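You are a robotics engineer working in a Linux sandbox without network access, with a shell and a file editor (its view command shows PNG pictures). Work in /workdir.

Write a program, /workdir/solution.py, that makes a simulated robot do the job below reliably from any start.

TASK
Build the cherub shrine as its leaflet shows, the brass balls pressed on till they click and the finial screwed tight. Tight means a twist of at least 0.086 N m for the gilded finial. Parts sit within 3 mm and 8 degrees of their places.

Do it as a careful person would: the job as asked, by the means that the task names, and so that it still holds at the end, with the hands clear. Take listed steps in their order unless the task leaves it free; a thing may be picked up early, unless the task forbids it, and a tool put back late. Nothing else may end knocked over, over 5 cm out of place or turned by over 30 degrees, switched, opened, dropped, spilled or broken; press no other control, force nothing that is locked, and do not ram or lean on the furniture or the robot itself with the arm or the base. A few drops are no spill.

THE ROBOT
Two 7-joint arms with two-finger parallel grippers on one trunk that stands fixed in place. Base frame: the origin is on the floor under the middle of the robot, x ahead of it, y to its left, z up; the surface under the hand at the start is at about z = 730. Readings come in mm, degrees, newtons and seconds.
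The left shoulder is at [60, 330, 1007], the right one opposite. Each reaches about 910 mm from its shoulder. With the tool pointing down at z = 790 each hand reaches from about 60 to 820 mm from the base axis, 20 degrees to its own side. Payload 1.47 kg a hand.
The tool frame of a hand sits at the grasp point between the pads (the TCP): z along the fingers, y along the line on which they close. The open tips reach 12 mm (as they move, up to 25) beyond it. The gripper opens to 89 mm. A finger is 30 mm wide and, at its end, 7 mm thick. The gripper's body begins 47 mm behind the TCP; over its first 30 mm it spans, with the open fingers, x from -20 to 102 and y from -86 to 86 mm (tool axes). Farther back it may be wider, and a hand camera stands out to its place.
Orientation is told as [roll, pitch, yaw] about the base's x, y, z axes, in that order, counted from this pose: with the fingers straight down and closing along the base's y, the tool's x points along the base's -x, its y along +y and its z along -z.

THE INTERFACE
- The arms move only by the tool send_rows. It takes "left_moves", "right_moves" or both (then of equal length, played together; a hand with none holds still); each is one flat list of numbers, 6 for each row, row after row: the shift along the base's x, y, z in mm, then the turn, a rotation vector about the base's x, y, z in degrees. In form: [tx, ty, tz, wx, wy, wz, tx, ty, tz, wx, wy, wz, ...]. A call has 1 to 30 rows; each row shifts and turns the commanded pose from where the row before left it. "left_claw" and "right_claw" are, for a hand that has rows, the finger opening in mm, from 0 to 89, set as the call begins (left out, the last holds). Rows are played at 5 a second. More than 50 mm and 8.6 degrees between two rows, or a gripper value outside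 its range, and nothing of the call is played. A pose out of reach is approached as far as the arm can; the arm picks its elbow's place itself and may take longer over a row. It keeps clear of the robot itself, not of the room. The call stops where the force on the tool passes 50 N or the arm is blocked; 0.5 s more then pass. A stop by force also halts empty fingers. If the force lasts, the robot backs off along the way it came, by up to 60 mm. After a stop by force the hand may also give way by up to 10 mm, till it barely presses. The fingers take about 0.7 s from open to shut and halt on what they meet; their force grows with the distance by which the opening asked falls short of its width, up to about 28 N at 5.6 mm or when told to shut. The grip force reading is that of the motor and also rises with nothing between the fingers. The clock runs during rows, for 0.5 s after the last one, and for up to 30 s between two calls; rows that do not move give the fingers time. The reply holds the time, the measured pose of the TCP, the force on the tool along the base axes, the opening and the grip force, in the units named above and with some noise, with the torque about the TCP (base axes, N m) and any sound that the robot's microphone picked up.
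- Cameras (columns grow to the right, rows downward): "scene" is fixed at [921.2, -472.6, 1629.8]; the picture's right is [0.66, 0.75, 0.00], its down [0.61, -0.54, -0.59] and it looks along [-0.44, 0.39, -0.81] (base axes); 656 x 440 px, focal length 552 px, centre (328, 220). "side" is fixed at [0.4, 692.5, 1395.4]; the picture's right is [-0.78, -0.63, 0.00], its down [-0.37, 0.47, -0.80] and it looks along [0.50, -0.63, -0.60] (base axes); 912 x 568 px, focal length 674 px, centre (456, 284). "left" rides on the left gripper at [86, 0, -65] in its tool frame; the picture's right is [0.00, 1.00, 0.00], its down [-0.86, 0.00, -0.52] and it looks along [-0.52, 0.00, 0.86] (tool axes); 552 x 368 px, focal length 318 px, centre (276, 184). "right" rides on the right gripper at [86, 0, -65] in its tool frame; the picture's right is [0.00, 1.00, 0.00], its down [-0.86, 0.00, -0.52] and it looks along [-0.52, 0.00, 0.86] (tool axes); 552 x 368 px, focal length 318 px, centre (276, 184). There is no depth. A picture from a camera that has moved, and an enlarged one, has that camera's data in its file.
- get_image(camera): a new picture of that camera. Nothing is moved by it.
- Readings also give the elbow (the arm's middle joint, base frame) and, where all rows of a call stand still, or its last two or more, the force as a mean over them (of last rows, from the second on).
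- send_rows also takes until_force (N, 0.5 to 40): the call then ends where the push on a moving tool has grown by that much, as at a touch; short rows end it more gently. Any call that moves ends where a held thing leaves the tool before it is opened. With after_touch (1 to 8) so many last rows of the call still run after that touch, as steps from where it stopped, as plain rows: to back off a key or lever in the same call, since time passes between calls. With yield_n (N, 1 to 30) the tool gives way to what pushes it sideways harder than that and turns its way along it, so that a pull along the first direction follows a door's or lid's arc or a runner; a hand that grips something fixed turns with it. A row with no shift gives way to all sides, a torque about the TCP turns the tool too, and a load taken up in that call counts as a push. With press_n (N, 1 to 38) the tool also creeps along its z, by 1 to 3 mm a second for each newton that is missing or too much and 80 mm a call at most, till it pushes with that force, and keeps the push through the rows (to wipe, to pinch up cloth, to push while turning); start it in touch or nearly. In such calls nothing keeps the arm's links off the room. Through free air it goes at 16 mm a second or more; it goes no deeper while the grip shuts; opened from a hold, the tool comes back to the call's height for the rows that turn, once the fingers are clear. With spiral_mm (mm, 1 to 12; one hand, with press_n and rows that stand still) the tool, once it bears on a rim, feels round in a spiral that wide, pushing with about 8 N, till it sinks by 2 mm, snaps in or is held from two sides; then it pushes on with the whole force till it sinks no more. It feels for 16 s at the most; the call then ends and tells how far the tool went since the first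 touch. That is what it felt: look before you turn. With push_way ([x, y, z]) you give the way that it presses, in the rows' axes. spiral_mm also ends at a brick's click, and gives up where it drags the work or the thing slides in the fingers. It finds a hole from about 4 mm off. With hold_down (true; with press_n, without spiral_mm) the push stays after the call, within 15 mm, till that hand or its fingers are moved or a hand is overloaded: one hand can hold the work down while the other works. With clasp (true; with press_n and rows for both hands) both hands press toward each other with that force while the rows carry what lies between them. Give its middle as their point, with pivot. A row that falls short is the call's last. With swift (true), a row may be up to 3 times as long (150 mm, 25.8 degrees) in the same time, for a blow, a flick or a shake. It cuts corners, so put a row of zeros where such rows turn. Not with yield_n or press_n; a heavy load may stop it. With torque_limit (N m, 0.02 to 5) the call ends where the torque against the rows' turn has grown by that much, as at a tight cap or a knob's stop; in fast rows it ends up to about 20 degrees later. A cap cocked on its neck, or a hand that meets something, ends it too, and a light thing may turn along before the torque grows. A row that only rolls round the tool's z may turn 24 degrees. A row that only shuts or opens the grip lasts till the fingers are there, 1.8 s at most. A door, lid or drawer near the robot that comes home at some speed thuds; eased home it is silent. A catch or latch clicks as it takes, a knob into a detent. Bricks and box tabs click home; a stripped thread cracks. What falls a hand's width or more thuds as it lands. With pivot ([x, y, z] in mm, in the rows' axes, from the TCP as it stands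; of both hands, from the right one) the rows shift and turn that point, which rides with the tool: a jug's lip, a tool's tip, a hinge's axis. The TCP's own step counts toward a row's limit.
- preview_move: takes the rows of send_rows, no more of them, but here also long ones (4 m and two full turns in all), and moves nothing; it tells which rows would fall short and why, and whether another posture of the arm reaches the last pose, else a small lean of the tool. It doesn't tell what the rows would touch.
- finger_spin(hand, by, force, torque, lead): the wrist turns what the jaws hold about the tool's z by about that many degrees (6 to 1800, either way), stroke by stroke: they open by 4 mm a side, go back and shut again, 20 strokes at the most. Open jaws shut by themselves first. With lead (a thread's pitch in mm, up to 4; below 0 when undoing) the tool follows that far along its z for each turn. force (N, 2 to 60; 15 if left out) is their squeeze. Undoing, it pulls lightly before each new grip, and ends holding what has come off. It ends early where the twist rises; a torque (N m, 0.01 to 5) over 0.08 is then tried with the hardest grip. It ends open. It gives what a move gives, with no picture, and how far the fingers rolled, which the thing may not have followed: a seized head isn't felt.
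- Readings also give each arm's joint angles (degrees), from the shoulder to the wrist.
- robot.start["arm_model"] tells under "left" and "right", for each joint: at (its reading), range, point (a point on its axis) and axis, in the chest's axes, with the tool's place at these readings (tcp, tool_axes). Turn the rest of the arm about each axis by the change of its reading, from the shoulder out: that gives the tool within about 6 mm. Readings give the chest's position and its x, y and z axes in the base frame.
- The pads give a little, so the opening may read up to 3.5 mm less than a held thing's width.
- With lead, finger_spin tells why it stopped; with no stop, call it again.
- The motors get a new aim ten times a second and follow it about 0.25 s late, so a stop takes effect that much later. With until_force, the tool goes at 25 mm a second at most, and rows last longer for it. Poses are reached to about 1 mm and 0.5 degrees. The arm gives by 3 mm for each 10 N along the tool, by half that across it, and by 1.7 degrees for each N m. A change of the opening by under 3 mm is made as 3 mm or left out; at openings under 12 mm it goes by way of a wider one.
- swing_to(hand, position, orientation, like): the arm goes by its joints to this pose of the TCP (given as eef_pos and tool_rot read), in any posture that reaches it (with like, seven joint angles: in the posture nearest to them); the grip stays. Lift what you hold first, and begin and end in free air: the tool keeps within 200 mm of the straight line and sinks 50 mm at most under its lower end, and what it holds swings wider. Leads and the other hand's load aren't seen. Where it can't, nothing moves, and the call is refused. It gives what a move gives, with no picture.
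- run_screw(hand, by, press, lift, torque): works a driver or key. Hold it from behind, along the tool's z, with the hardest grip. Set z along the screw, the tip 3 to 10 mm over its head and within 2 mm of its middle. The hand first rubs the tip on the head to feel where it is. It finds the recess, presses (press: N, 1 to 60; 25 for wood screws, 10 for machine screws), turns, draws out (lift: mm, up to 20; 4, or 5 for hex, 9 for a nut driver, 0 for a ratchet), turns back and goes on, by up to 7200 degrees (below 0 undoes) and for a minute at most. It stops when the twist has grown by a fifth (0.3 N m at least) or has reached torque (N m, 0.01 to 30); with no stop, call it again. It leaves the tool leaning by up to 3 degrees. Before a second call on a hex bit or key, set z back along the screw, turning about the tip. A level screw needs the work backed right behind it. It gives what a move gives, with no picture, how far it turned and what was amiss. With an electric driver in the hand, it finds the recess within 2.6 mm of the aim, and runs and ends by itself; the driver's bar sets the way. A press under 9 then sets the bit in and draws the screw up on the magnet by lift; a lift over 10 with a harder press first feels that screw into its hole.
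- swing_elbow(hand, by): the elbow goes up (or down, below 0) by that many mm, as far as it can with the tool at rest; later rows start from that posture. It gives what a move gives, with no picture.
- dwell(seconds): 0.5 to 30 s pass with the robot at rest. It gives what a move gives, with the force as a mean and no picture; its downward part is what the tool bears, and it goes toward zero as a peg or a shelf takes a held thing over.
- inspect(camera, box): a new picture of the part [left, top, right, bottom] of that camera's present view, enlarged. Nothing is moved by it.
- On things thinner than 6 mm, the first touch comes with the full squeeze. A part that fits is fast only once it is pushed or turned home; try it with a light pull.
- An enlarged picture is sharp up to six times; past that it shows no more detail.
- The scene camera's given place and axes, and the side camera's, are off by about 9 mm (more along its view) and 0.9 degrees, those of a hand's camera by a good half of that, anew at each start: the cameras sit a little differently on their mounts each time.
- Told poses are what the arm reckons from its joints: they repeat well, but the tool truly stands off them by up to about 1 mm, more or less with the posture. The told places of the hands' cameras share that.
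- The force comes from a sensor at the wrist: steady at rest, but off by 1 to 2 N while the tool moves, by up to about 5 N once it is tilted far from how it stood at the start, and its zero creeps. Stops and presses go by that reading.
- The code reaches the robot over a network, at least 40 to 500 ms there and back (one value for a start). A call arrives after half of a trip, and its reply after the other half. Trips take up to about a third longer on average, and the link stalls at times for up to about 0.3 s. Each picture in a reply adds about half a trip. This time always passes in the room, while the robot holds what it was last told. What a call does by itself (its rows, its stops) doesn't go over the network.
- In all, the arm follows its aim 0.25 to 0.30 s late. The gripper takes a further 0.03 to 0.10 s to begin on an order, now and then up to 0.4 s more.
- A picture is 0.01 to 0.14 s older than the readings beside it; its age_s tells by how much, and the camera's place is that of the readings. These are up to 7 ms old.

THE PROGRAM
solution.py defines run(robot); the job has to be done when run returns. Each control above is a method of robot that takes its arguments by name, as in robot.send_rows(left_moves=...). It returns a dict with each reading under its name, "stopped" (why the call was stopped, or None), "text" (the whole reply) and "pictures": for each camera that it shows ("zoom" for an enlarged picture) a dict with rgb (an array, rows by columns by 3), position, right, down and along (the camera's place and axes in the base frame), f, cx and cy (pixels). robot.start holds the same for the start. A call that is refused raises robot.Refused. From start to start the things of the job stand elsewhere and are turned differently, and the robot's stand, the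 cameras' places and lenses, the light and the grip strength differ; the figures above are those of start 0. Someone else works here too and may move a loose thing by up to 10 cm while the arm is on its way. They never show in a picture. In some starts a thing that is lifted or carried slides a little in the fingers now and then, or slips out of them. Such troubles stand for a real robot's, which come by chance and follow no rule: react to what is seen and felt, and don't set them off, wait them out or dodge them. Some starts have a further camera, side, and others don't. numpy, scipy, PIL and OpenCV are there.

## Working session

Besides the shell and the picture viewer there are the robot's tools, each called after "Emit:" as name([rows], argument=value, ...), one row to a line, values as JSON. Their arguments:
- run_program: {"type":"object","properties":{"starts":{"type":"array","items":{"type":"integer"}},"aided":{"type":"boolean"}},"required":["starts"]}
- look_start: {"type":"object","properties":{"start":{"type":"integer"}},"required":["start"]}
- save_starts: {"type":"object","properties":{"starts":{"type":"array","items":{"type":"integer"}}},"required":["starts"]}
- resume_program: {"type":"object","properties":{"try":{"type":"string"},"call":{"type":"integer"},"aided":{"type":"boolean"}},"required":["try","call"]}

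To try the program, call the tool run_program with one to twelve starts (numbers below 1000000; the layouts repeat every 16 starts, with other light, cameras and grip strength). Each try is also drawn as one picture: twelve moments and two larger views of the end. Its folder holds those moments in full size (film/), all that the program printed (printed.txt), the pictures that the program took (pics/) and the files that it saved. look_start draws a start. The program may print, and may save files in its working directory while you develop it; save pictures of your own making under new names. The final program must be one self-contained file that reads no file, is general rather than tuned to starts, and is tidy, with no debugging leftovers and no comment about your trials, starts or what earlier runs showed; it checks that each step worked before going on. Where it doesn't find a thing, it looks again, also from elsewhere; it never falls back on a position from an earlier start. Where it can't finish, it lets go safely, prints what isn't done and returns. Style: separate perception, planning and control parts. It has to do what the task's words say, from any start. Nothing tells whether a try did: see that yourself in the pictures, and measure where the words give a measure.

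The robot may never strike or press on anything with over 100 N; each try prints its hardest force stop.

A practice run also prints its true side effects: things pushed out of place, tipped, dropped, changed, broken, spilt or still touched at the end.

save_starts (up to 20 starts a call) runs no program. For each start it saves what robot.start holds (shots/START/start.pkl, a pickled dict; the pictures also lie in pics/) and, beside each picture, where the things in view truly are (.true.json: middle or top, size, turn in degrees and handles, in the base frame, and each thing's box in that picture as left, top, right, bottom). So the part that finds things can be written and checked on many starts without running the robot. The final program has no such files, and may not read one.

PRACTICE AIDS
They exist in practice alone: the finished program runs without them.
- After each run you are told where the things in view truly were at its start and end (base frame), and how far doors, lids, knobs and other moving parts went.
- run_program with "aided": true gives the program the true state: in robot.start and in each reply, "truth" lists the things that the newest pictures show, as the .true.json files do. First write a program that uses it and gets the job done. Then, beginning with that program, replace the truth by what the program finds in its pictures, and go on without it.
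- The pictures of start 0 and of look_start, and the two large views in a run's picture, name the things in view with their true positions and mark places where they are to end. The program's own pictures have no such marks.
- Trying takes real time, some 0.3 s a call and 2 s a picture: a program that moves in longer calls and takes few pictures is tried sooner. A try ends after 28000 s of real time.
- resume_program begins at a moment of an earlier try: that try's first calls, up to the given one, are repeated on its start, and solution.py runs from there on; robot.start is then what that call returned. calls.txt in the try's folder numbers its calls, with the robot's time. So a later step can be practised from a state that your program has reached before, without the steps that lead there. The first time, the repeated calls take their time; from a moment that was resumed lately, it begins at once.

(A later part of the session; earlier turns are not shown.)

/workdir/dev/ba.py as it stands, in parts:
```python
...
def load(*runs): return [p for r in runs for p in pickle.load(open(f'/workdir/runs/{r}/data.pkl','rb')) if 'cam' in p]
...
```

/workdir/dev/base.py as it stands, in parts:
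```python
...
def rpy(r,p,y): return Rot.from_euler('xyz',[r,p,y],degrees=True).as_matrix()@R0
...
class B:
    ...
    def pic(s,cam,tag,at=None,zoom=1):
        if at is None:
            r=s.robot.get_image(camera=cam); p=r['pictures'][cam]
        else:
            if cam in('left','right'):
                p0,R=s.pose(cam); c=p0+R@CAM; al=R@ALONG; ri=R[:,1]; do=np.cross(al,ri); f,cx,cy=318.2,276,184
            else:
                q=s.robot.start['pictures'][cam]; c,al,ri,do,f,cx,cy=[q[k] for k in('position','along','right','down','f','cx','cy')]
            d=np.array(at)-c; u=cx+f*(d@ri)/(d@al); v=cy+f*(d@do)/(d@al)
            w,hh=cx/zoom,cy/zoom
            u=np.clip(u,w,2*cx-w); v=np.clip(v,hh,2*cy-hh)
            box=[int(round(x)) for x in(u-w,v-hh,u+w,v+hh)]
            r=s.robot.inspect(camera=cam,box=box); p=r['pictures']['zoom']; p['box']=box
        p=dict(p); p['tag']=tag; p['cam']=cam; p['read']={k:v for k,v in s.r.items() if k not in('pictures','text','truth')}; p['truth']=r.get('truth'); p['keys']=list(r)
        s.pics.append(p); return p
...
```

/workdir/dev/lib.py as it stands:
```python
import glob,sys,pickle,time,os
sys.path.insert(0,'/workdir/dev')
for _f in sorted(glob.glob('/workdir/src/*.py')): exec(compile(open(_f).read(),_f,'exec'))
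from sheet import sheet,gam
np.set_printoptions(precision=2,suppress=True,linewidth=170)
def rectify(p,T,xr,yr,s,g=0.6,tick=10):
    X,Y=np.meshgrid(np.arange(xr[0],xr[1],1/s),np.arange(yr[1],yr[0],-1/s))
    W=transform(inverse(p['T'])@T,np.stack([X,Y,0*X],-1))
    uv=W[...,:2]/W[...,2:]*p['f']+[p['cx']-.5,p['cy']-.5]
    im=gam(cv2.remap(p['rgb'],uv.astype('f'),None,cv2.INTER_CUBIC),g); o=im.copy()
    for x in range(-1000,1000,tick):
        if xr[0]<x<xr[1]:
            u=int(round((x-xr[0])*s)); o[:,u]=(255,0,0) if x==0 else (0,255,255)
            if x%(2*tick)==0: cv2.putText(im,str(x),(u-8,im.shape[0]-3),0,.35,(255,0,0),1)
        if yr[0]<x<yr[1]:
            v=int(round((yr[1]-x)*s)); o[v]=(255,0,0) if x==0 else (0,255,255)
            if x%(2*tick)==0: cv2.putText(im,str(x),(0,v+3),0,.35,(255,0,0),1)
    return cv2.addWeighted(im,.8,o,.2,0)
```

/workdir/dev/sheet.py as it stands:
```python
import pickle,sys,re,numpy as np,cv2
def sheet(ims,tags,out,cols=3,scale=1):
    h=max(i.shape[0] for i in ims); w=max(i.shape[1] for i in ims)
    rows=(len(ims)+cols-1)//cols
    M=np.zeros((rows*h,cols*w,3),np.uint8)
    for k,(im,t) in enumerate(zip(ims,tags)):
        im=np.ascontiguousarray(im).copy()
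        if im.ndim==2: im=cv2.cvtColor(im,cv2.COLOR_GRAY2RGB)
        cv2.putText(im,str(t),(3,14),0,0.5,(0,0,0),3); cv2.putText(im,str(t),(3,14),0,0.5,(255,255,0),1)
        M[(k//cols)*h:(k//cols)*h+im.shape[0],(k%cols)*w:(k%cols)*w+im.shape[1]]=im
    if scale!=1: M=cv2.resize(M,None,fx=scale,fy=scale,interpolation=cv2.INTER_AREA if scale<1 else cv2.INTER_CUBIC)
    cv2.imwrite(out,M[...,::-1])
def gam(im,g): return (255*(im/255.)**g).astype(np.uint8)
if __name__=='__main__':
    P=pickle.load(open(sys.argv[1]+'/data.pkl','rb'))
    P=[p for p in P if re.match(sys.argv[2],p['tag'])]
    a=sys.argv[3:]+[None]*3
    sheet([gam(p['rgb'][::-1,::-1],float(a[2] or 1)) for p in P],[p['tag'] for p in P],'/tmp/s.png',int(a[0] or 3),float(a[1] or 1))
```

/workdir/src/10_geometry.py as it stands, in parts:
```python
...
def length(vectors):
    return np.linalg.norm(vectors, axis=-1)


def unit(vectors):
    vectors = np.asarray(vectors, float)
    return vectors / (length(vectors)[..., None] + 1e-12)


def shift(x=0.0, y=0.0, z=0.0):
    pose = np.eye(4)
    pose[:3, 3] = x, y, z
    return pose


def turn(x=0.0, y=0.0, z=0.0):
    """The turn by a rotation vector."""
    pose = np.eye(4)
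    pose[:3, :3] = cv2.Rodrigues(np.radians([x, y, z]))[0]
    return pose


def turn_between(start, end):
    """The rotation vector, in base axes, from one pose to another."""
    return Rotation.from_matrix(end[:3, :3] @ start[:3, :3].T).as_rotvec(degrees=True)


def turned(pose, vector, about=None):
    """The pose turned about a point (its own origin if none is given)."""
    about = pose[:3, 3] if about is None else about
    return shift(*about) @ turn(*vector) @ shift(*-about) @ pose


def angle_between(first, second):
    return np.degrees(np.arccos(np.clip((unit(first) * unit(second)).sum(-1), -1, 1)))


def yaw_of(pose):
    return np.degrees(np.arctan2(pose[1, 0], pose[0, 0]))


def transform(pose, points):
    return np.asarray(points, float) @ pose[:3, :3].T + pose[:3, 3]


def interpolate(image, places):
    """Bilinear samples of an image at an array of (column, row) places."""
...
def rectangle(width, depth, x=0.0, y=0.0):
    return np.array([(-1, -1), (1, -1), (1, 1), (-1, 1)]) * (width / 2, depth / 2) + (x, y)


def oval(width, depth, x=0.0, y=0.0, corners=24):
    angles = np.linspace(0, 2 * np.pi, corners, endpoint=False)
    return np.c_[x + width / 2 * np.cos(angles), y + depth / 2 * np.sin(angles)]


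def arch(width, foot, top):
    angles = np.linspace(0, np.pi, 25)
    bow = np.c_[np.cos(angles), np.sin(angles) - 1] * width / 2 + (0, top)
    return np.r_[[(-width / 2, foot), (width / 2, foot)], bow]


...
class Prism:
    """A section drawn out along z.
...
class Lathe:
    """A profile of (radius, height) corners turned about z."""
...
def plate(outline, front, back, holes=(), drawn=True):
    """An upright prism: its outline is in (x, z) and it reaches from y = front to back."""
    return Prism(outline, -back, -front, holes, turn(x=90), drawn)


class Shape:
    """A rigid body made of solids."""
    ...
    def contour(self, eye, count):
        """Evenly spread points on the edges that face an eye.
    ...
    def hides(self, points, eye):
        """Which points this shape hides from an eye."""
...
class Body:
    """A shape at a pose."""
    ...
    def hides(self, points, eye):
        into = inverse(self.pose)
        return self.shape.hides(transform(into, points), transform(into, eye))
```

View /tmp/s.png

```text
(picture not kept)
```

```bash
cd /workdir; cat > src/30_fit.py <<'E'
# ---------------------------------------------------------------------------
# Perception: fitting a shape's edges to pictures
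# ---------------------------------------------------------------------------

OPPONENT = np.array([[0.33, 0.34, 0.33], [0.7, -0.7, 0.0], [0.4, 0.4, -0.8]], np.float32)


class View:
    """A picture with its camera. `doubt` is how far the camera may stand off its pose."""

    def __init__(self, picture, mount=np.eye(4), doubt=0.3):
        told = np.eye(4)
        told[:3] = np.column_stack([picture[key] for key in ("right", "down", "along", "position")])
        self.pose = told @ mount
        self.focal = picture["f"]
        self.centre = np.array([picture["cx"], picture["cy"]]) - 0.5
        self.rgb = np.ascontiguousarray(picture["rgb"])
        self.doubt = doubt
        self.hiders = []

    @property
    def eye(self):
        return self.pose[:3, 3]

    def project(self, points):
        local = (points - self.eye) @ self.pose[:3, :3]
        return self.centre + self.focal * local[..., :2] / np.maximum(local[..., 2:], 1e-3)

    def contains(self, points, border=3):
        pixels = self.project(points)
        return ((pixels > border) & (pixels < np.array(self.rgb.shape[1::-1]) - 1 - border)).all(-1)

    def pixel_size(self, point):
        return max((point - self.eye) @ self.pose[:3, 2], 60) / self.focal

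    def on_level(self, pixels, z):
        """Where the rays through pixels meet a level plane."""
        rays = (pixels - self.centre) / self.focal @ self.pose[:3, :2].T + self.pose[:3, 2]
        return self.eye + rays * (z - self.eye[2]) / np.minimum(rays[..., 2:], -1e-3)

    def visible(self, points, bodies=()):
        seen = self.contains(points)
        for body in (*bodies, *self.hiders):
            if seen.any():
                seen[seen] = ~body.hides(points[seen], self.eye)
        return seen


@lru_cache(maxsize=24)
def slopes_of(view, blur):
    """A view's colour gradients at one scale, and the gradient that counts as a faint edge."""
    smooth = cv2.GaussianBlur(cv2.transform(view.rgb.astype(np.float32), OPPONENT), (0, 0), blur)
    across, down = (cv2.Sobel(smooth, -1, *order, scale=blur / 3) for order in ((1, 0), (0, 1)))
    grain = np.percentile(length(across[::7, ::7]), 35)
    return across, down, 2 * grain + 0.02 * smooth[..., 0] + 0.4


class Trace:
    """A body's visible edges in one view, and the picture's edges beside them."""

    def __init__(self, body, view, hiders=(), count=300):
        self.view = view
        eye = transform(inverse(body.pose), view.eye)
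        inside = view.contains(transform(body.pose, body.shape.contour(eye, 200)[0])).mean()
        points, ways, normals, rim = body.shape.contour(eye, int(count / max(inside, 0.1)))
        lifted = transform(body.pose, points + 0.35 * normals)
        seen = view.visible(lifted, [body])
        possible = seen.sum()
        seen[seen] = view.visible(lifted[seen], hiders)
        self.share = inside * seen.sum() / max(possible, 1)
        self.points, self.ways, self.normals, self.rim = points[seen], ways[seen], normals[seen], rim[seen]
        self.pixel = view.pixel_size(lifted[seen].mean(0) if seen.any() else body.middle)

    def search(self, pose, spread):
        """Finds the edges of the picture to both sides of each point."""
        view = self.view
        self.spread = max(spread, 0.9 * self.pixel)
        self.origins = transform(pose, self.points)
        ways = self.ways @ pose[:3, :3].T
        self.sides = unit(np.cross(ways, self.origins - view.eye))
        pixels = view.project(self.origins)
        along = unit(view.project(self.origins + ways) - pixels).astype(np.float32)[:, None, None]
        step = max(self.spread / 6, 0.7 * self.pixel)
        half = int(3 * self.spread / step) + 2
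        offsets = np.arange(-half, half + 1) * step
        places = pixels[:, None] + (view.project(self.origins + self.sides) - pixels)[:, None] * offsets[:, None]
        blur = 1.0 if step < 1.6 * self.pixel else 2.5
        across, down, faint = (interpolate(image, places) for image in slopes_of(view, blur))
        crossing = length(across * along[..., 1] - down * along[..., 0])
        skew = length(across * along[..., 0] + down * along[..., 1])
        before, here, after = crossing[:, :-2], crossing[:, 1:-1], crossing[:, 2:]
        peak = (here > before) & (here >= after)
        power = np.maximum(here ** 2 - 6 * skew[:, 1:-1] ** 2, 0) * peak
        self.quality = power / (here ** 2 + faint[:, 1:-1] ** 2)
        self.pull = self.quality * np.sqrt(np.minimum(here / faint[:, 1:-1], 9))
        self.offsets = offsets[1:-1] + peak * step * (after - before) / (4 * here - 2 * (before + after) + 1e-6)

    def _nearness(self, pose):
        gone = ((transform(pose, self.points) - self.origins) * self.sides).sum(1)
        gaps = self.offsets - gone[:, None]
        return gaps, np.exp(-0.5 * (gaps / self.spread) ** 2)

    def misses(self, pose):
        """For each point: the way to its likely edge, and the trust in that."""
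        gaps, nearness = self._nearness(pose)
        weights = nearness * self.pull
        total = weights.sum(1)
        return (weights * gaps).sum(1) / (total + 1e-9), total / (total + 0.4)

    def support(self, pose):
        """For each point: how well the picture has an edge there, from 0 to 1."""
        return (self._nearness(pose)[1] * self.quality).max(1, initial=0)


@dataclass
class Fit:
    pose: np.ndarray
    support: float
    count: int


def fit(body, views, slack, reach, hiders=(), axes=np.eye(4), count=300):
    """Moves a body till its edges lie on those in the views.

    `slack` is how far it is expected to be off: three shifts and three turns about its
    middle, in `axes`. Edges are sought from about `reach` away.
    """
    frame = axes.copy()
    frame[:3, 3] = body.middle
    spreads = np.geomspace(max(reach, 0.3), 0.25, 2 + int(np.log2(max(reach, 0.3) / 0.25)))
    doubts = np.r_[slack, np.repeat([view.doubt for view in views], 3)]
    prior = 1 / np.maximum(doubts, 1e-4) ** 2
    state, pose, traces = np.zeros(len(prior)), body.pose, []
    for stage, spread in enumerate(spreads):
        if stage in (0, len(spreads) - 2):
            traces = [Trace(Body(body.shape, pose), view, hiders, count) for view in views]
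        drifts = state[6:].reshape(-1, 3)
        for trace, drift in zip(traces, drifts):
            trace.search(shift(*drift) @ pose, spread)
        for _ in range(3):
            normal, pull = np.diag(prior), -prior * state
            for index, (trace, drift) in enumerate(zip(traces, drifts)):
                misses, trust = trace.misses(shift(*drift) @ pose)
                levers = np.radians(np.cross(trace.origins - frame[:3, 3], trace.sides))
                rows = np.c_[trace.sides @ frame[:3, :3], levers @ frame[:3, :3], trace.sides]
                weighted = rows.T * trust / (2 * trace.spread ** 2)
                own = np.r_[:6, 6 + 3 * index:9 + 3 * index]
                normal[np.ix_(own, own)] += weighted @ rows
                pull[own] += weighted @ misses
            state += np.linalg.solve(normal, pull)
            pose = frame @ shift(*state[:3]) @ turn(*state[3:6]) @ inverse(frame) @ body.pose
    support = np.concatenate([[]] + [trace.support(shift(*drift) @ pose)
                                     for trace, drift in zip(traces, state[6:].reshape(-1, 3))])
    return Fit(pose, support.sum() / (len(support) + 5), len(support))
E
cat > dev/pm.py <<'E'
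"""parametric models + joint fit of dims, poses and camera mounts"""
from lib import *
from base import rpy
def rod(r,z0,z1,x,y,c=1.2,d=1.5): return Lathe([(0,z0),(r,z0),(r,z1-d),(r-c,z1),(0,z1)],shift(x,y),sides=24)
def box(w,d,z0,z1,x=0,y=0,**k): return Prism(rectangle(w,d,x,y),z0,z1,**k)
def plinth(bw=190,bd=140,bh=10,gw=185,gd=135,gh=12,w=180,d=130,h=20,rx=68,ry=50,rf=-10,rr=2.4,rt=70,px=66,py=-50,pr=2,pt=27,sw=37.4,sd=9.4,sy=-52):
    return Shape(box(bw,bd,0,bh),box(gw,gd,bh,gh),box(w,d,gh,h,holes=[rectangle(sw,sd,0,sy)]),*[rod(rr,h,rt,s*rx,y) for s in(-1,1) for y in(ry,rf)],*[rod(pr,h,pt,s*px,py,.8,1) for s in(-1,1)])
def deck(w=164,d=84,h=12,fl=4,rw=97,rd=52,ry=8,sw=95.4,sd=10.4,sy=-26,hr=3.2,hx=70,hy=30,li=72,lo=80,lw=14,ls=24,lt=30,lm=28.3):
    H=[oval(2*hr,2*hr,a*hx,b*hy) for a in(-1,1) for b in(-1,1)]
    L=[(-lw,h),(lw,h),(lw,ls),(lw/2,lm),(0,lt),(-lw/2,lm),(-lw,ls)]
    return Shape(box(w,d,0,h,holes=[rectangle(rw,rd,0,ry),rectangle(sw,sd,0,sy)]+H),box(110,76,0,fl,drawn=False),*[Prism(L,li,lo,pose=turn(z=a)@turn(x=90)) for a in(90,-90)])
def case(fw=94,ft=121,bw=86,bt=117,d=25,so=70,si=42,sw=13,sy=2,sb=80,st=98,hw=15.2,hd=7.2,hx=59,cr=10,cz=122,cb=120,cy=0,ur=2.8,ut=148):
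    S=[plate(arch(fw,0,ft),-d,-d+.01),plate(arch(bw,0,bt),d-.01,d),plate(arch(bw,0,bt),-d,d,drawn=False)]
    return Shape(*S,*[box(so-si,sw,sb,st,s*(so+si)/2,sy,holes=[rectangle(hw,hd,s*hx,sy)]) for s in(-1,1)],Lathe([(0,cb),(cr,cb),(cr,cz),(0,cz)],shift(y=cy)),rod(ur,cz,ut,0,cy,1,1))
def leg(r=10.5,e=4,n=8.6,nz=6,b1=9.9,b=10.4,h=30,hr=2.9,c=.4):
    half=[(hr,0),(r-c,0),(r,1),(r,e),(n,nz),(b1,10.5)]
    return Shape(Lathe(half+[(b,h/2)]+[(a,h-z) for a,z in half[::-1]]))
def finial(r=12.8,c=.6,h=12,n=3.8,nz=19,b=5.3,bz=23,t=.8,tz=33.3,hr=3.2):
    return Shape(Lathe([(0,12),(hr,12),(hr,0),(r-c,0),(r,1.5),(r,h),(n,nz),(b,bz),(t,tz),(0,tz)]))
def cup(r=11,fr=11,fz=1.7,s=6,sz=5,s2=7,s2z=9,bz=11,h=23,ch=8.3,br=7.4,fl=13):
    return Shape(Lathe([(0,7.5),(2.4,7.5),(2.4,0),(fr,0),(fr,fz),(s,sz),(s2,s2z),(r,bz),(r,h),(ch,h),(br,h-1),(br,fl),(0,fl)]))
def ball(c=7.5,cz=2,r1=9,z1=5.5,r2=9.8,z2=9,r3=9.8,z3=13,r4=8,z4=17.5,r5=4.5,z5=20.3,h=21.2):
    return Shape(Lathe([(0,10),(2.5,10),(2.5,0),(c,0),(c,cz),(r1,z1),(r2,z2),(r3,z3),(r4,z4),(r5,z5),(0,h)]))
def candle(r=7,z1=40.5,r2=5,z2=43.5,z3=45,h=49):
    return Shape(Lathe([(0,0),(r,0),(r,z1),(r2,z2),(.5,z3),(.5,h),(0,h)]))
def cog(r=16,ri=10.5,t=3,hr=7.7,h=12,b=3.3,c=.7):
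    return Shape(Lathe([(ri,0),(r,0),(r,t),(ri,t)]),Lathe([(b,0),(hr,0),(hr,h-c),(hr-c,h),(b,h)]))
def medal(w=56,h=32,cz=28,t=2.5,tw=36,td=8,th=13,gw=52,gh=29,iw=47.5,ih=26,gt=3.2):
    return Shape(plate(oval(w,h,0,cz,40),-t,t),box(tw,td,0,th),plate(oval(gw,gh,0,cz,40),-gt,-t,holes=[oval(iw,ih,0,cz,40)]))
def panel(w=94,h=131,f=-1.7,b=1.7,fw=94,fd=9,fh=8):
    return Shape(plate(arch(w,fh,h),f,b),box(fw,fd,0,fh),plate(oval(80,70,0,50),-10,0,drawn=False))
W0=np.array([(-32,14.2),(-19,13.6),(-9.5,16.2),(-4.2,13.7),(-.5,20.3),(7.5,21.3),(8.8,27.5),(18,30.7),(18.2,37.3),(27.7,43.8),(25.8,49.8),(35,64.2),(15.5,61.5),(-4.7,57.5),(-19.5,48.7),(-29.2,33.3)])
W0=(W0-(-26.1,.35))@turn(z=3)[:2,:2].T
def wing(t=2.5,tw=14,td=6,th=14,**k):
    return Shape(plate([(k.get('x%d'%i,x),k.get('z%d'%i,z)) for i,(x,z) in enumerate(W0)],-t,t),box(tw,td,0,th))
def stand(w=50,d=20,h=8,hw=37,hd=9): return Shape(box(w,d,0,h,holes=[rectangle(hw,hd)]))
def fingers(gap=88.7,inner=1.3,outer=6,w=15,tip=0,c=3.5,bw=7.5,bo=12,bt=8,ln=38):
    z=np.sqrt(55**2-((gap-18)/2)**2)-30+tip; a=np.linspace(0,np.pi/2,5)
    cor=np.c_[w-c+c*np.cos(a),z-c+c*np.sin(a)]
    O=np.r_[[(-w,z-ln),(w,z-ln)],cor,cor[::-1]*(-1,1)]; g=gap/2
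    a=np.linspace(0,np.pi,9); Bk=np.r_[[(-bw,z-ln-8),(bw,z-ln-8)],np.c_[bw*np.cos(a),z-bt-bw+bw*np.sin(a)]]
    return Shape(*[s for y in(1,-1) for s in(plate(O,*sorted((y*(g+inner),y*(g+outer)))),plate(Bk,*sorted((y*(g+outer),y*(g+bo)))))])
import inspect
def defaults(fn):
    d={k:v.default for k,v in inspect.signature(fn).parameters.items() if v.default is not inspect._empty}
    if fn is wing:
        for i,(x,z) in enumerate(W0): d['x%d'%i]=x; d['z%d'%i]=z
    return d
def view_of(p,doubt=.3):
    v=View(p,doubt=doubt); v.pose=p['T'].copy(); v.tag=p['tag']; v.cam=p['cam']; return v
def draw(view,bodies,hiders=(),g=.65,crop=None,n=700):
    im=gam(view.rgb,g); k=1; o=np.zeros(2)
    if crop:
        uv=view.project(np.concatenate([b.corners for b in bodies])); lo,hi=np.maximum(uv.min(0),0),np.minimum(uv.max(0),im.shape[1::-1]); c=(lo+hi)/2
        k=min(crop[0]/(hi-lo+16)[0],crop[1]/(hi-lo+16)[1]); o=np.array(crop)/2-k*c
        im=cv2.warpAffine(im,np.c_[k*np.eye(2),o],crop,flags=cv2.INTER_CUBIC)
    for b in bodies:
        t=Trace(b,view,[x for x in list(bodies)+list(hiders) if x is not b],n); t.search(b.pose,.25); s=t.support(b.pose)
        for u,q in zip(view.project(t.origins)*k+o,s):
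            u=np.round(u).astype(int)
            if 0<=u[0]<im.shape[1] and 0<=u[1]<im.shape[0]: im[u[1],u[0]]=(0,60,255) if q>.4 else (255,0,0)
    return im[::-1,::-1]
def joint(items,free_cam=False,spreads=(1.2,.8,.6,.4,.3,.25,.2,.2,.2),n=900,dsig=1.5):
    """items: dict(fn,dims,free,pose,slack,views,hiders)"""
    views=list({id(v):v for it in items for v in it['views']}.values()); drift={id(v):np.zeros(3) for v in views}; cams=sorted({v.cam for v in views})
    idx={};sig=[];N=0
    def add(k,s):
        nonlocal N; idx[k]=np.arange(N,N+len(s)); N+=len(s); sig.extend(s)
    for i,it in enumerate(items):
        it['dims']={**defaults(it['fn']),**it.get('dims',{})}
        it['free']=it.get('free',[k for k in it['dims'] if k not in it.get('fix','').split()])
        add(('p',i),it['slack']); add(('d',i),[dsig]*len(it['free']))
    for v in views: add(id(v),[v.doubt]*3)
    for c in cams: add(c,[3,3,3,.5,.5,.5] if free_cam else [1e-5]*6)
    prior=1/np.maximum(sig,1e-4)**2; x=np.zeros(N)
    for sp in spreads:
        H=np.diag(prior); g=-prior*x
        for it in items: it['body']=Body(it['fn'](**it['dims']),it['pose'])
        for i,it in enumerate(items):
            b=it['body']; E=b.shape.edges
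            D=[(it['fn'](**{**it['dims'],k:it['dims'][k]+.01}).edges-E)[:,:2]/.01 for k in it['free']]; sup=[]
            for v in it['views']:
                t=Trace(b,v,[items[j]['body'] for j in it.get('hiders',[])],n); T=shift(*drift[id(v)])@b.pose
                if not len(t.points): continue
                t.search(T,sp); m,w=t.misses(T); sup.append(t.support(T).mean())
                e=E[:,1]-E[:,0]; u=np.clip(((t.points@e.T)-(E[:,0]*e).sum(1))/((e*e).sum(1)+1e-12),0,1)
                k=length(t.points[:,None]-E[:,0]-u[...,None]*e).argmin(1); u=u[np.arange(len(k)),k][:,None]
                sl=t.sides@b.pose[:3,:3]
                Jd=np.array([((d[k,0]*(1-u)+d[k,1]*u)*sl).sum(1) for d in D]).reshape(len(D),len(k)).T
                J=np.c_[t.sides,np.radians(np.cross(t.origins-b.pose[:3,3],t.sides)),Jd,t.sides,-t.sides@v.pose[:3,:3],-np.radians(np.cross(t.origins-v.eye,t.sides))@v.pose[:3,:3]]
                own=np.r_[idx['p',i],idx['d',i],idx[id(v)],idx[v.cam]]; W=J.T*w/(4*t.spread**2)
                H[np.ix_(own,own)]+=W@J; g[own]+=W@m
            it['sup']=np.array(sup)
        dx=np.linalg.solve(H,g); x+=dx
        for i,it in enumerate(items):
            d=dx[idx['p',i]]; it['pose']=shift(*d[:3])@turned(it['pose'],d[3:])
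            for k,d in zip(it['free'],dx[idx['d',i]]): it['dims'][k]+=d
        for v in views: drift[id(v)]+=dx[idx[id(v)]]; d=dx[idx[v.cam]]; v.pose=v.pose@shift(*d[:3])@turn(*d[3:])
    sd=np.sqrt(np.diag(inverse(H)))
    for i,it in enumerate(items):
        it['body']=Body(it['fn'](**it['dims']),it['pose'])
        print(it['fn'].__name__,it['pose'][:3,3],'yaw %.2f tilt %.2f'%(yaw_of(it['pose']),angle_between(it['pose'][:3,2],UP)),'sup %.2f'%it['sup'].mean(),' '.join('%s=%.2f%s'%(k,it['dims'][k],'?' if s>.4 else '') for k,s in zip(it['free'],sd[idx['d',i]])))
    print('drift rms',np.std(list(drift.values()),axis=0))
    for v in views: v.pose=shift(*-drift[id(v)])@v.pose
    return {c:x[idx[c]] for c in cams}
E
cat > /tmp/a.py <<'E'
import sys,re; sys.path.insert(0,'dev')
from pm import *
P=pickle.load(open('dev/cal0.pkl','rb')); VS=[view_of(p) for p in P if 'T' in p]
def V(r): return [v for v in VS if re.match(r,v.tag)]
F=[3,3,.01,0,0,2]; S=[3,3,.01,0,0,0]
items=[dict(fn=plinth,pose=shift(530,-47,742)@turn(z=-27),slack=F,views=V('plinth|rot.l')),
dict(fn=deck,pose=shift(458,214,742)@turn(z=164),slack=F,views=V('deck|sv[01]l')),
dict(fn=case,pose=shift(636,278,742)@turn(z=-100),slack=F,views=V('case|sv[23]l[13]')),
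dict(fn=leg,pose=shift(401,126,742),slack=S,views=V('leg|deck')),
dict(fn=leg,pose=shift(287,326,740.5)@turn(z=85)@turn(x=90)@shift(z=-15),slack=F,views=V('lleg')),
dict(fn=finial,pose=shift(335,49,754.5)@turn(z=-36)@shift(-4.6,-10.5)@turn(z=1.3)@turn(x=-90),slack=[3,3,1,1,1,2],views=V('finial|plinth4')),
dict(fn=cup,pose=shift(378,-85,742),slack=S,views=V('cup')),
dict(fn=cog,pose=shift(618,161,742),slack=S,views=V('cog|case[12]')),
]
print(joint(items,True))
pickle.dump([(it['fn'].__name__,it['dims'],it['pose']) for it in items],open('/tmp/left.pkl','wb'))
ims=[draw(items[i]['views'][j],[items[i]['body']],crop=(560,400),n=1500 if i<3 else 500) for i,j in[(0,2),(1,3),(2,2),(2,4),(2,1),(5,1),(6,2),(3,2),(7,2)]]
sheet(ims,range(9),'/tmp/s.png',3)
E
time python3 /tmp/a.py
```

```text
plinth [529.17 -47.72 742.  ] yaw -27.04 tilt 0.00 sup 0.77 bw=188.46 bd=138.90 bh=10.69 gw=184.24 gd=133.93 gh=12.05 w=181.65 d=131.92 h=18.89 rx=70.20 ry=50.19 rf=-9.79 rr=2.27 rt=69.82? px=66.10 py=-47.91 pr=2.23 pt=26.62? sw=37.61? sd=9.50 sy=-51.53
deck [457.31 213.34 742.  ] yaw 163.62 tilt 0.00 sup 0.75 w=163.63 d=83.73 h=12.50 fl=4.00? rw=98.40 rd=51.96 ry=8.13 sw=95.26 sd=11.51 sy=-25.90 hr=3.07 hx=69.97 hy=30.02 li=72.14 lo=79.85 lw=13.97 ls=22.09 lt=29.25 lm=27.30
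case [635.09 277.19 742.  ] yaw -99.97 tilt 0.00 sup 0.69 fw=93.18 ft=121.71 bw=80.97 bt=116.85 d=24.89 so=69.92 si=42.21 sw=13.95 sy=4.18 sb=81.03 st=97.17 hw=14.70 hd=6.67 hx=59.12 cr=10.08 cz=123.37 cb=123.32 cy=0.28 ur=2.88 ut=147.31
leg [400.25 125.09 742.  ] yaw -0.00 tilt 0.00 sup 0.66 r=10.08 e=-0.16 n=8.21 nz=4.97 b1=9.83 b=10.50 h=30.24 hr=2.72 c=0.06
leg [270.93 326.71 740.5 ] yaw 84.52 tilt 90.00 sup 0.75 r=10.41 e=4.12 n=8.43 nz=5.99 b1=9.85 b=10.45 h=29.98 hr=2.80 c=0.43
finial [325.9   43.61 754.78] yaw -34.31 tilt 90.38 sup 0.53 r=12.81 c=0.69 h=11.21 n=4.00 nz=18.19 b=5.51 bz=22.50 t=0.98 tz=32.14 hr=4.43
cup [377.34 -85.89 742.  ] yaw -0.00 tilt 0.00 sup 0.80 r=11.01 fr=10.93 fz=2.17 s=6.09? sz=6.73? s2=7.00? s2z=9.00? bz=10.99 h=23.03 ch=8.27 br=7.39 fl=11.29
cog [616.64 160.37 742.  ] yaw -0.00 tilt 0.00 sup 0.37 r=16.24 ri=10.97 t=2.80 hr=7.95 h=11.79 b=3.26 c=0.95
drift rms [0.15 0.17 0.17]
{'left': array([-0.19, -0.  , -0.33, -0.04,  0.05,  0.04])}
real	0m15.569s
user	0m28.238s
sys	0m0.681s
```

View /tmp/s.png

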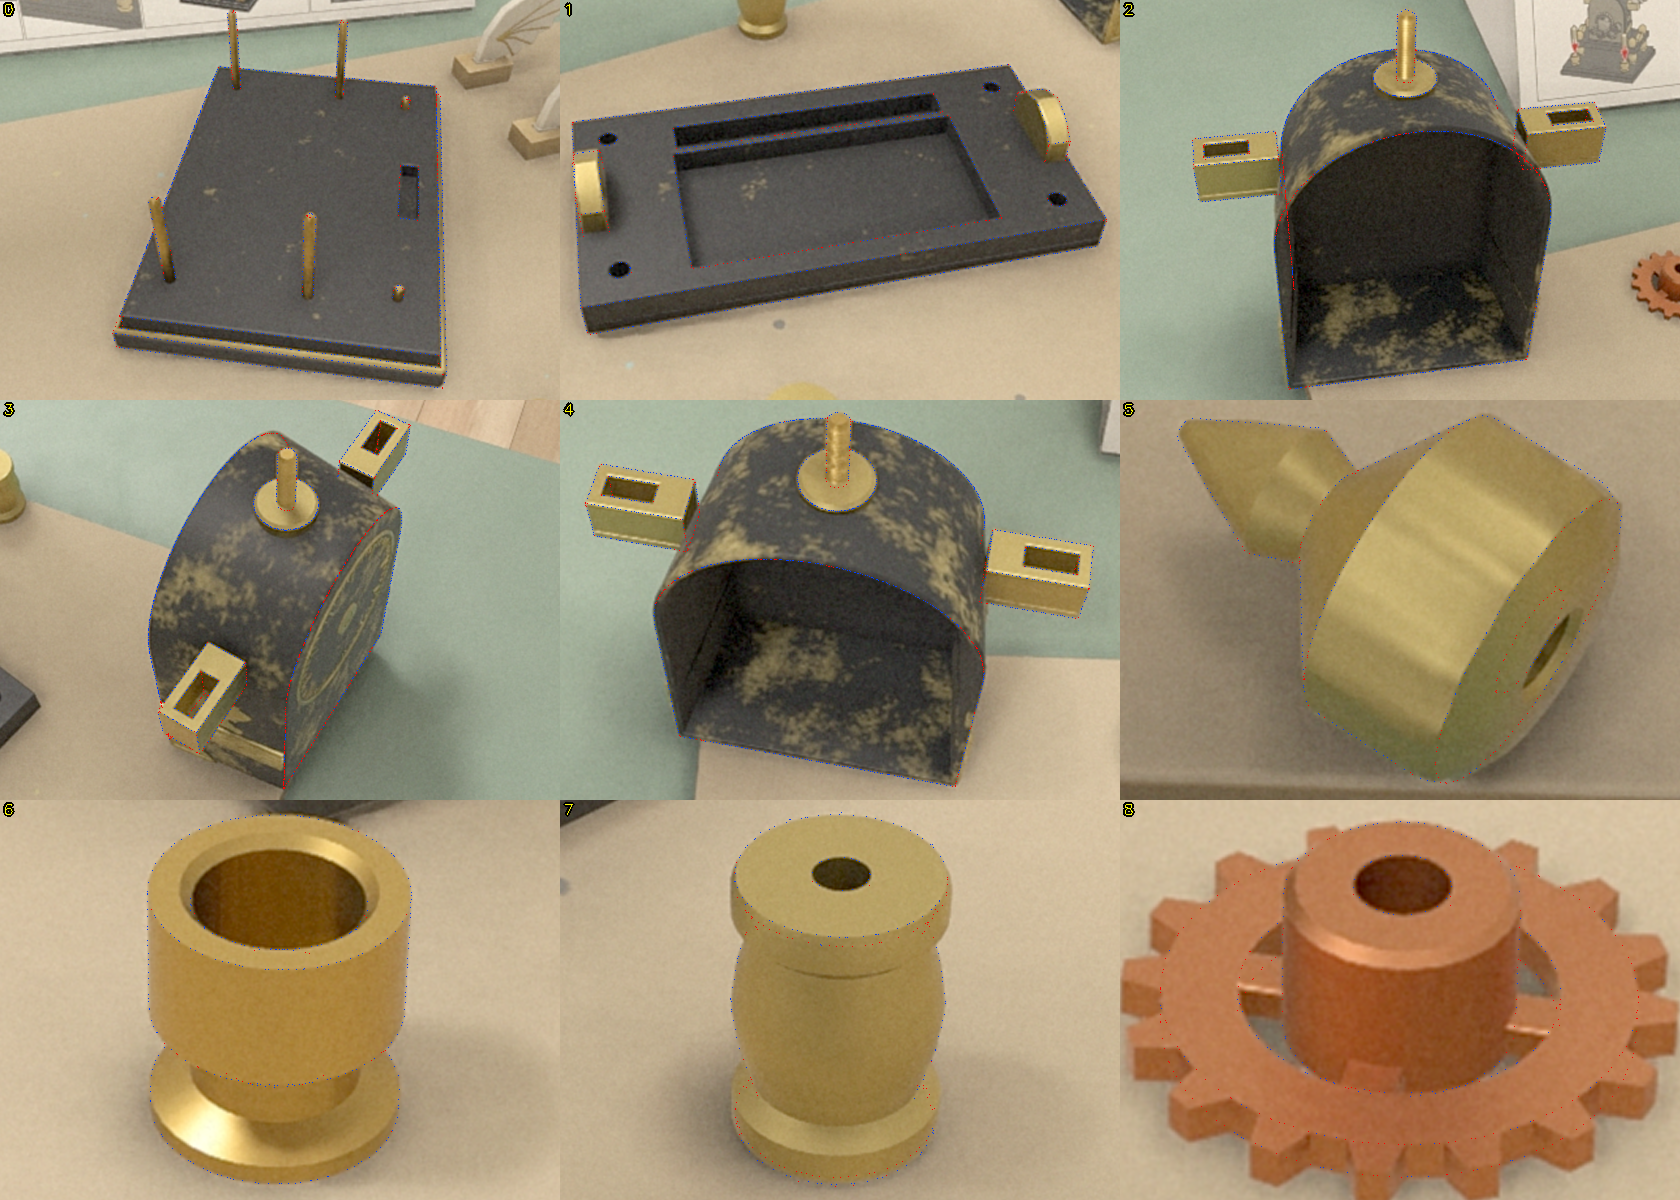

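```bash
cd /workdir; cat > /tmp/b.py <<'E'
import sys,re; sys.path.insert(0,'dev')
from pm import *
def tool(r,h):
    T=shift(*r[h+'_eef_pos']); T[:3,:3]=rpy(*r[h+'_tool_rot']); return T
for s in (0,1,3,4,11):
    P=pickle.load(open(f'dev/sv{s}.pkl','rb')) if s else pickle.load(open('dev/cal0.pkl','rb'))
    for h in('left','right'):
        M=[inverse(tool(p['read'],h))@View(p).pose for p in P if p['cam']==h]
        t=np.array([m[:3,3] for m in M]); w=np.array([turn_between(np.eye(4),m@turn(z=-90)) for m in M])
        print(s,h,t.mean(0),t.std(0),w.mean(0),w.std(0))
P=pickle.load(open('dev/cal0.pkl','rb'))
for p in P[:45:3]:
    T=tool(p['read'],'left'); print(p['tag'],p['read']['left_tool_rot'],View(p).eye-transform(T,[86,0,-65]))
E
python3 /tmp/b.py
```

```text
0 left [ 87.13  -0.34 -64.4 ] [0.29 0.5  0.26] [  0.06 -31.07  -0.02] [0.05 0.04 0.03]
0 right [ 86.43  -0.47 -65.51] [0.51 0.66 0.29] [  0.04 -31.09  -0.01] [0.06 0.06 0.05]
1 left [ 87.3   -0.42 -64.3 ] [0.18 0.55 0.09] [ -0.09 -31.14   0.03] [0.04 0.05 0.01]
1 right [ 86.99  -0.71 -65.29] [0.26 0.24 0.16] [ -0.09 -31.12   0.02] [0.03 0.04 0.04]
3 left [ 86.72  -0.73 -64.47] [0.25 0.28 0.21] [ -0.09 -31.17   0.01] [0.06 0.05 0.03]
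3 right [ 86.23  -0.75 -65.32] [0.34 0.52 0.22] [ -0.06 -31.13   0.03] [0.04 0.04 0.03]
4 left [ 86.06   0.44 -64.19] [0.28 0.23 0.28] [  0.01 -31.2   -0.03] [0.06 0.07 0.05]
4 right [ 86.52   0.65 -65.31] [0.63 0.14 0.2 ] [ -0.01 -31.2    0.02] [0.03 0.05 0.05]
11 left [ 86.87   0.76 -64.28] [0.46 1.1  0.55] [ -0.01 -31.08  -0.1 ] [0.07 0.05 0.13]
11 right [ 87.08  -0.26 -65.31] [0.32 0.44 0.23] [ -0.03 -31.07  -0.06] [0.07 0.03 0.07]
cal0 [0.0, 0.0, 0.1] [-1.1  -0.35 -0.4 ]
cal3 [-0.1, 9.0, -20.3] [-1.11 -0.55 -0.55]
cal6 [-1.5, -3.3, 56.7] [-1.09 -0.65 -0.62]
fing70 [0.2, 0.1, 0.1] [-1.31 -0.52 -0.55]
fing15 [0.2, 0.1, 0.1] [-1.31 -0.52 -0.55]
leg1 [0.1, 0.3, 0.1] [-1.14 -0.64 -0.45]
finial1 [0.0, 0.2, 0.0] [-1.43 -0.5  -0.2 ]
lleg1 [0.1, 0.0, 0.1] [-1.   -0.44 -0.5 ]
cog1 [0.0, 0.2, 0.1] [-1.33 -0.55 -0.9 ]
cup1 [-0.3, 0.3, -0.1] [-1.44 -0.69 -0.45]
deck1 [0.1, 0.1, 0.0] [-1.31 -0.39 -0.45]
deck4 [0.2, -0.2, 110.0] [-0.7  -0.85 -0.8 ]
plinth2 [0.0, -15.2, -20.2] [-0.82 -0.04 -0.58]
case0 [8.3, 16.3, 53.8] [-1.38 -0.82 -0.57]
case3 [-0.3, -15.4, 59.7] [-0.97 -0.78 -0.73]
```

```bash
cd /workdir; cat >> dev/pm.py <<'E'
NOM=shift(86,0,-65)@turn(y=-31.1)@turn(z=90)
def tool_of(p):
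    T=View(p).pose@inverse(NOM); T[:3,3]=p['read'][p['cam']+'_eef_pos']; return T
def view2(p,corr,doubt=.3):
    v=View(p,doubt=doubt); v.tool=tool_of(p); v.pose=v.tool@NOM@corr; v.tag=p['tag']; v.cam=p['cam']; v.gap=p['read'][p['cam']+'_finger_gap']; return v
def vec(T): return np.r_[T[:3,3],turn_between(np.eye(4),T)]
def mat(x): return shift(*x[:3])@turn(*x[3:])
E
cat > /tmp/a.py <<'E'
import sys,re; sys.path.insert(0,'dev')
from pm import *
P=pickle.load(open('dev/cal0.pkl','rb')); C={'left':mat([1.3,-3.44,-.5,-.15,-.3,-1.07]),'right':mat([1.6,1.3,.4,.2,.15,-.11])}
VS=[view2(p,C[p['cam']]) for p in P if 'T' in p]
def V(r): return [v for v in VS if re.match(r,v.tag)]
F=[3,3,.3,0,0,2]; S=[3,3,.3,0,0,0]
items=[dict(fn=plinth,pose=shift(530,-47,742)@turn(z=-27),dims=dict(bw=189,bd=139,gw=184.5,gd=134.5,w=182,d=132,h=19.5,rx=70,py=-48,rr=2.3,pr=2.3),slack=F,views=V('plinth|rot.l')),
dict(fn=deck,pose=shift(458,214,742)@turn(z=163.6),dims=dict(rw=98,sd=11.5,ls=22,lm=27.5),slack=F,views=V('deck|sv[01]l')),
dict(fn=case,pose=shift(636,278,742)@turn(z=-100),dims=dict(bw=82,sy=4,sw=14,cz=123.4,cb=122,sb=81,st=97),fix='cb',slack=F,views=V('case|sv[23]l[13]')),
dict(fn=leg,pose=shift(401,126,742),slack=S,views=V('leg|deck'),free=[],dims=dict(hr=2.8,n=8.5)),
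dict(fn=leg,pose=shift(287,326,740.5)@turn(z=85)@turn(x=90)@shift(z=-15),slack=F,views=V('lleg'),free=[],dims=dict(hr=2.8,n=8.5)),
dict(fn=finial,pose=shift(336.2,49.5,755)@turn(z=-36)@shift(-4.6,-10.5)@turn(z=1.3)@turn(x=-90)@shift(z=-.7),dims=dict(h=12.6,nz=19.6,bz=24,tz=33.6),slack=[3,3,1,1,1,2],views=V('finial|plinth4')),
dict(fn=cup,pose=shift(378,-85,742),slack=S,dims=dict(s=7,sz=4.5,s2=7.5,fl=11.3),views=V('cup')),
dict(fn=cog,pose=shift(618,161,742),slack=S,views=V('cog|case[12]')),
]
x=joint(items,True); C['left']=C['left']@mat(x['left']); print(vec(C['left']))
VS=[view2(p,C[p['cam']],0) for p in P if 'T' in p]
for v in VS: v.pose=inverse(v.tool)@v.pose
ims=[]
for r in('sv.l[23]','fcl','fing50','fing15'):
    it=dict(fn=fingers,pose=np.eye(4),slack=[1,1,0,0,0,0],dims=dict(gap=V(r)[0].gap),fix='gap',views=V(r))
    joint([it],spreads=(1,.6,.4,.3,.2,.15,.1,.1)); ims.append(draw(V(r)[0],[it['body']],crop=(800,450),g=.5))
sheet(ims,range(9),'/tmp/s.png',2)
pickle.dump(C,open('dev/C0.pkl','wb'))
E
time python3 /tmp/a.py
```

```text
plinth [529.61 -47.31 742.27] yaw -27.04 tilt 0.00 sup 0.77 bw=188.72 bd=139.08 bh=10.46 gw=184.50 gd=134.07 gh=11.86 w=181.87 d=132.10 h=18.67 rx=70.27 ry=50.25 rf=-9.83 rr=2.29 rt=69.49? px=66.15 py=-47.91 pr=2.20 pt=26.30? sw=37.63? sd=9.52 sy=-51.58
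deck [458.05 214.02 741.95] yaw 163.63 tilt 0.00 sup 0.76 w=164.15 d=83.97 h=12.14 fl=4.00? rw=98.71 rd=52.08 ry=8.12 sw=95.51 sd=11.55 sy=-25.98 hr=3.07 hx=70.16 hy=30.07 li=72.35 lo=80.08 lw=14.01 ls=21.70 lt=28.90 lm=26.94
case [635.62 277.72 742.65] yaw -99.96 tilt 0.00 sup 0.69 fw=93.15 ft=121.19 bw=80.73 bt=116.32 d=24.96 so=70.01 si=42.24 sw=13.97 sy=4.22 sb=80.47 st=96.56 hw=14.77 hd=6.69 hx=59.20 cr=9.97 cz=122.71 cy=0.37 ur=2.88 ut=146.77
leg [400.87 125.54 741.48] yaw -0.00 tilt 0.00 sup 0.69 
leg [271.31 327.39 740.18] yaw 84.53 tilt 90.00 sup 0.73 
finial [326.22  44.   755.18] yaw -34.36 tilt 90.56 sup 0.52 r=12.80 c=0.72 h=11.23 n=4.01 nz=18.25 b=5.50 bz=22.58 t=1.00 tz=32.21 hr=4.37
cup [377.95 -85.09 741.98] yaw -0.00 tilt 0.00 sup 0.80 r=11.05 fr=10.98 fz=1.88 s=7.46 sz=3.95 s2=7.50? s2z=9.00? bz=10.98 h=23.00 ch=8.29 br=7.42 fl=11.19
cog [617.27 160.9  742.03] yaw -0.00 tilt 0.00 sup 0.37 r=16.27 ri=10.98 t=2.86 hr=7.95 h=11.86 b=3.27 c=0.99
drift rms [0.13 0.15 0.16]
[ 1.23 -4.52 -0.58 -0.22 -0.27 -1.07]
fingers [ 0.8  -0.11 -0.  ] yaw 0.00 tilt 0.00 sup 0.56 inner=0.62 outer=7.16? w=15.78 tip=-0.45? c=3.03 bw=6.67? bo=14.90? bt=5.96 ln=38.00?
drift rms [0. 0. 0.]
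fingers [ 0.12 -0.12 -0.  ] yaw -0.00 tilt 0.00 sup 0.65 inner=0.09 outer=7.42 w=14.62 tip=-0.35? c=-0.25 bw=8.35? bo=13.96 bt=5.94 ln=37.97?
drift rms [0. 0. 0.]
fingers [-0.08 -0.14 -0.  ] yaw -0.00 tilt 0.00 sup 0.62 inner=0.37 outer=7.93 w=14.69 tip=-0.20? c=0.31? bw=8.07? bo=10.88? bt=7.79? ln=38.07?
drift rms [0. 0. 0.]
fingers [ 0.4  -0.12  0.  ] yaw -0.00 tilt 0.00 sup 0.68 inner=0.18 outer=7.36 w=14.37? tip=0.20? c=0.87? bw=8.31? bo=13.89 bt=6.88? ln=38.61?
drift rms [0. 0. 0.]
real	0m16.509s
user	0m28.574s
sys	0m0.717s
```

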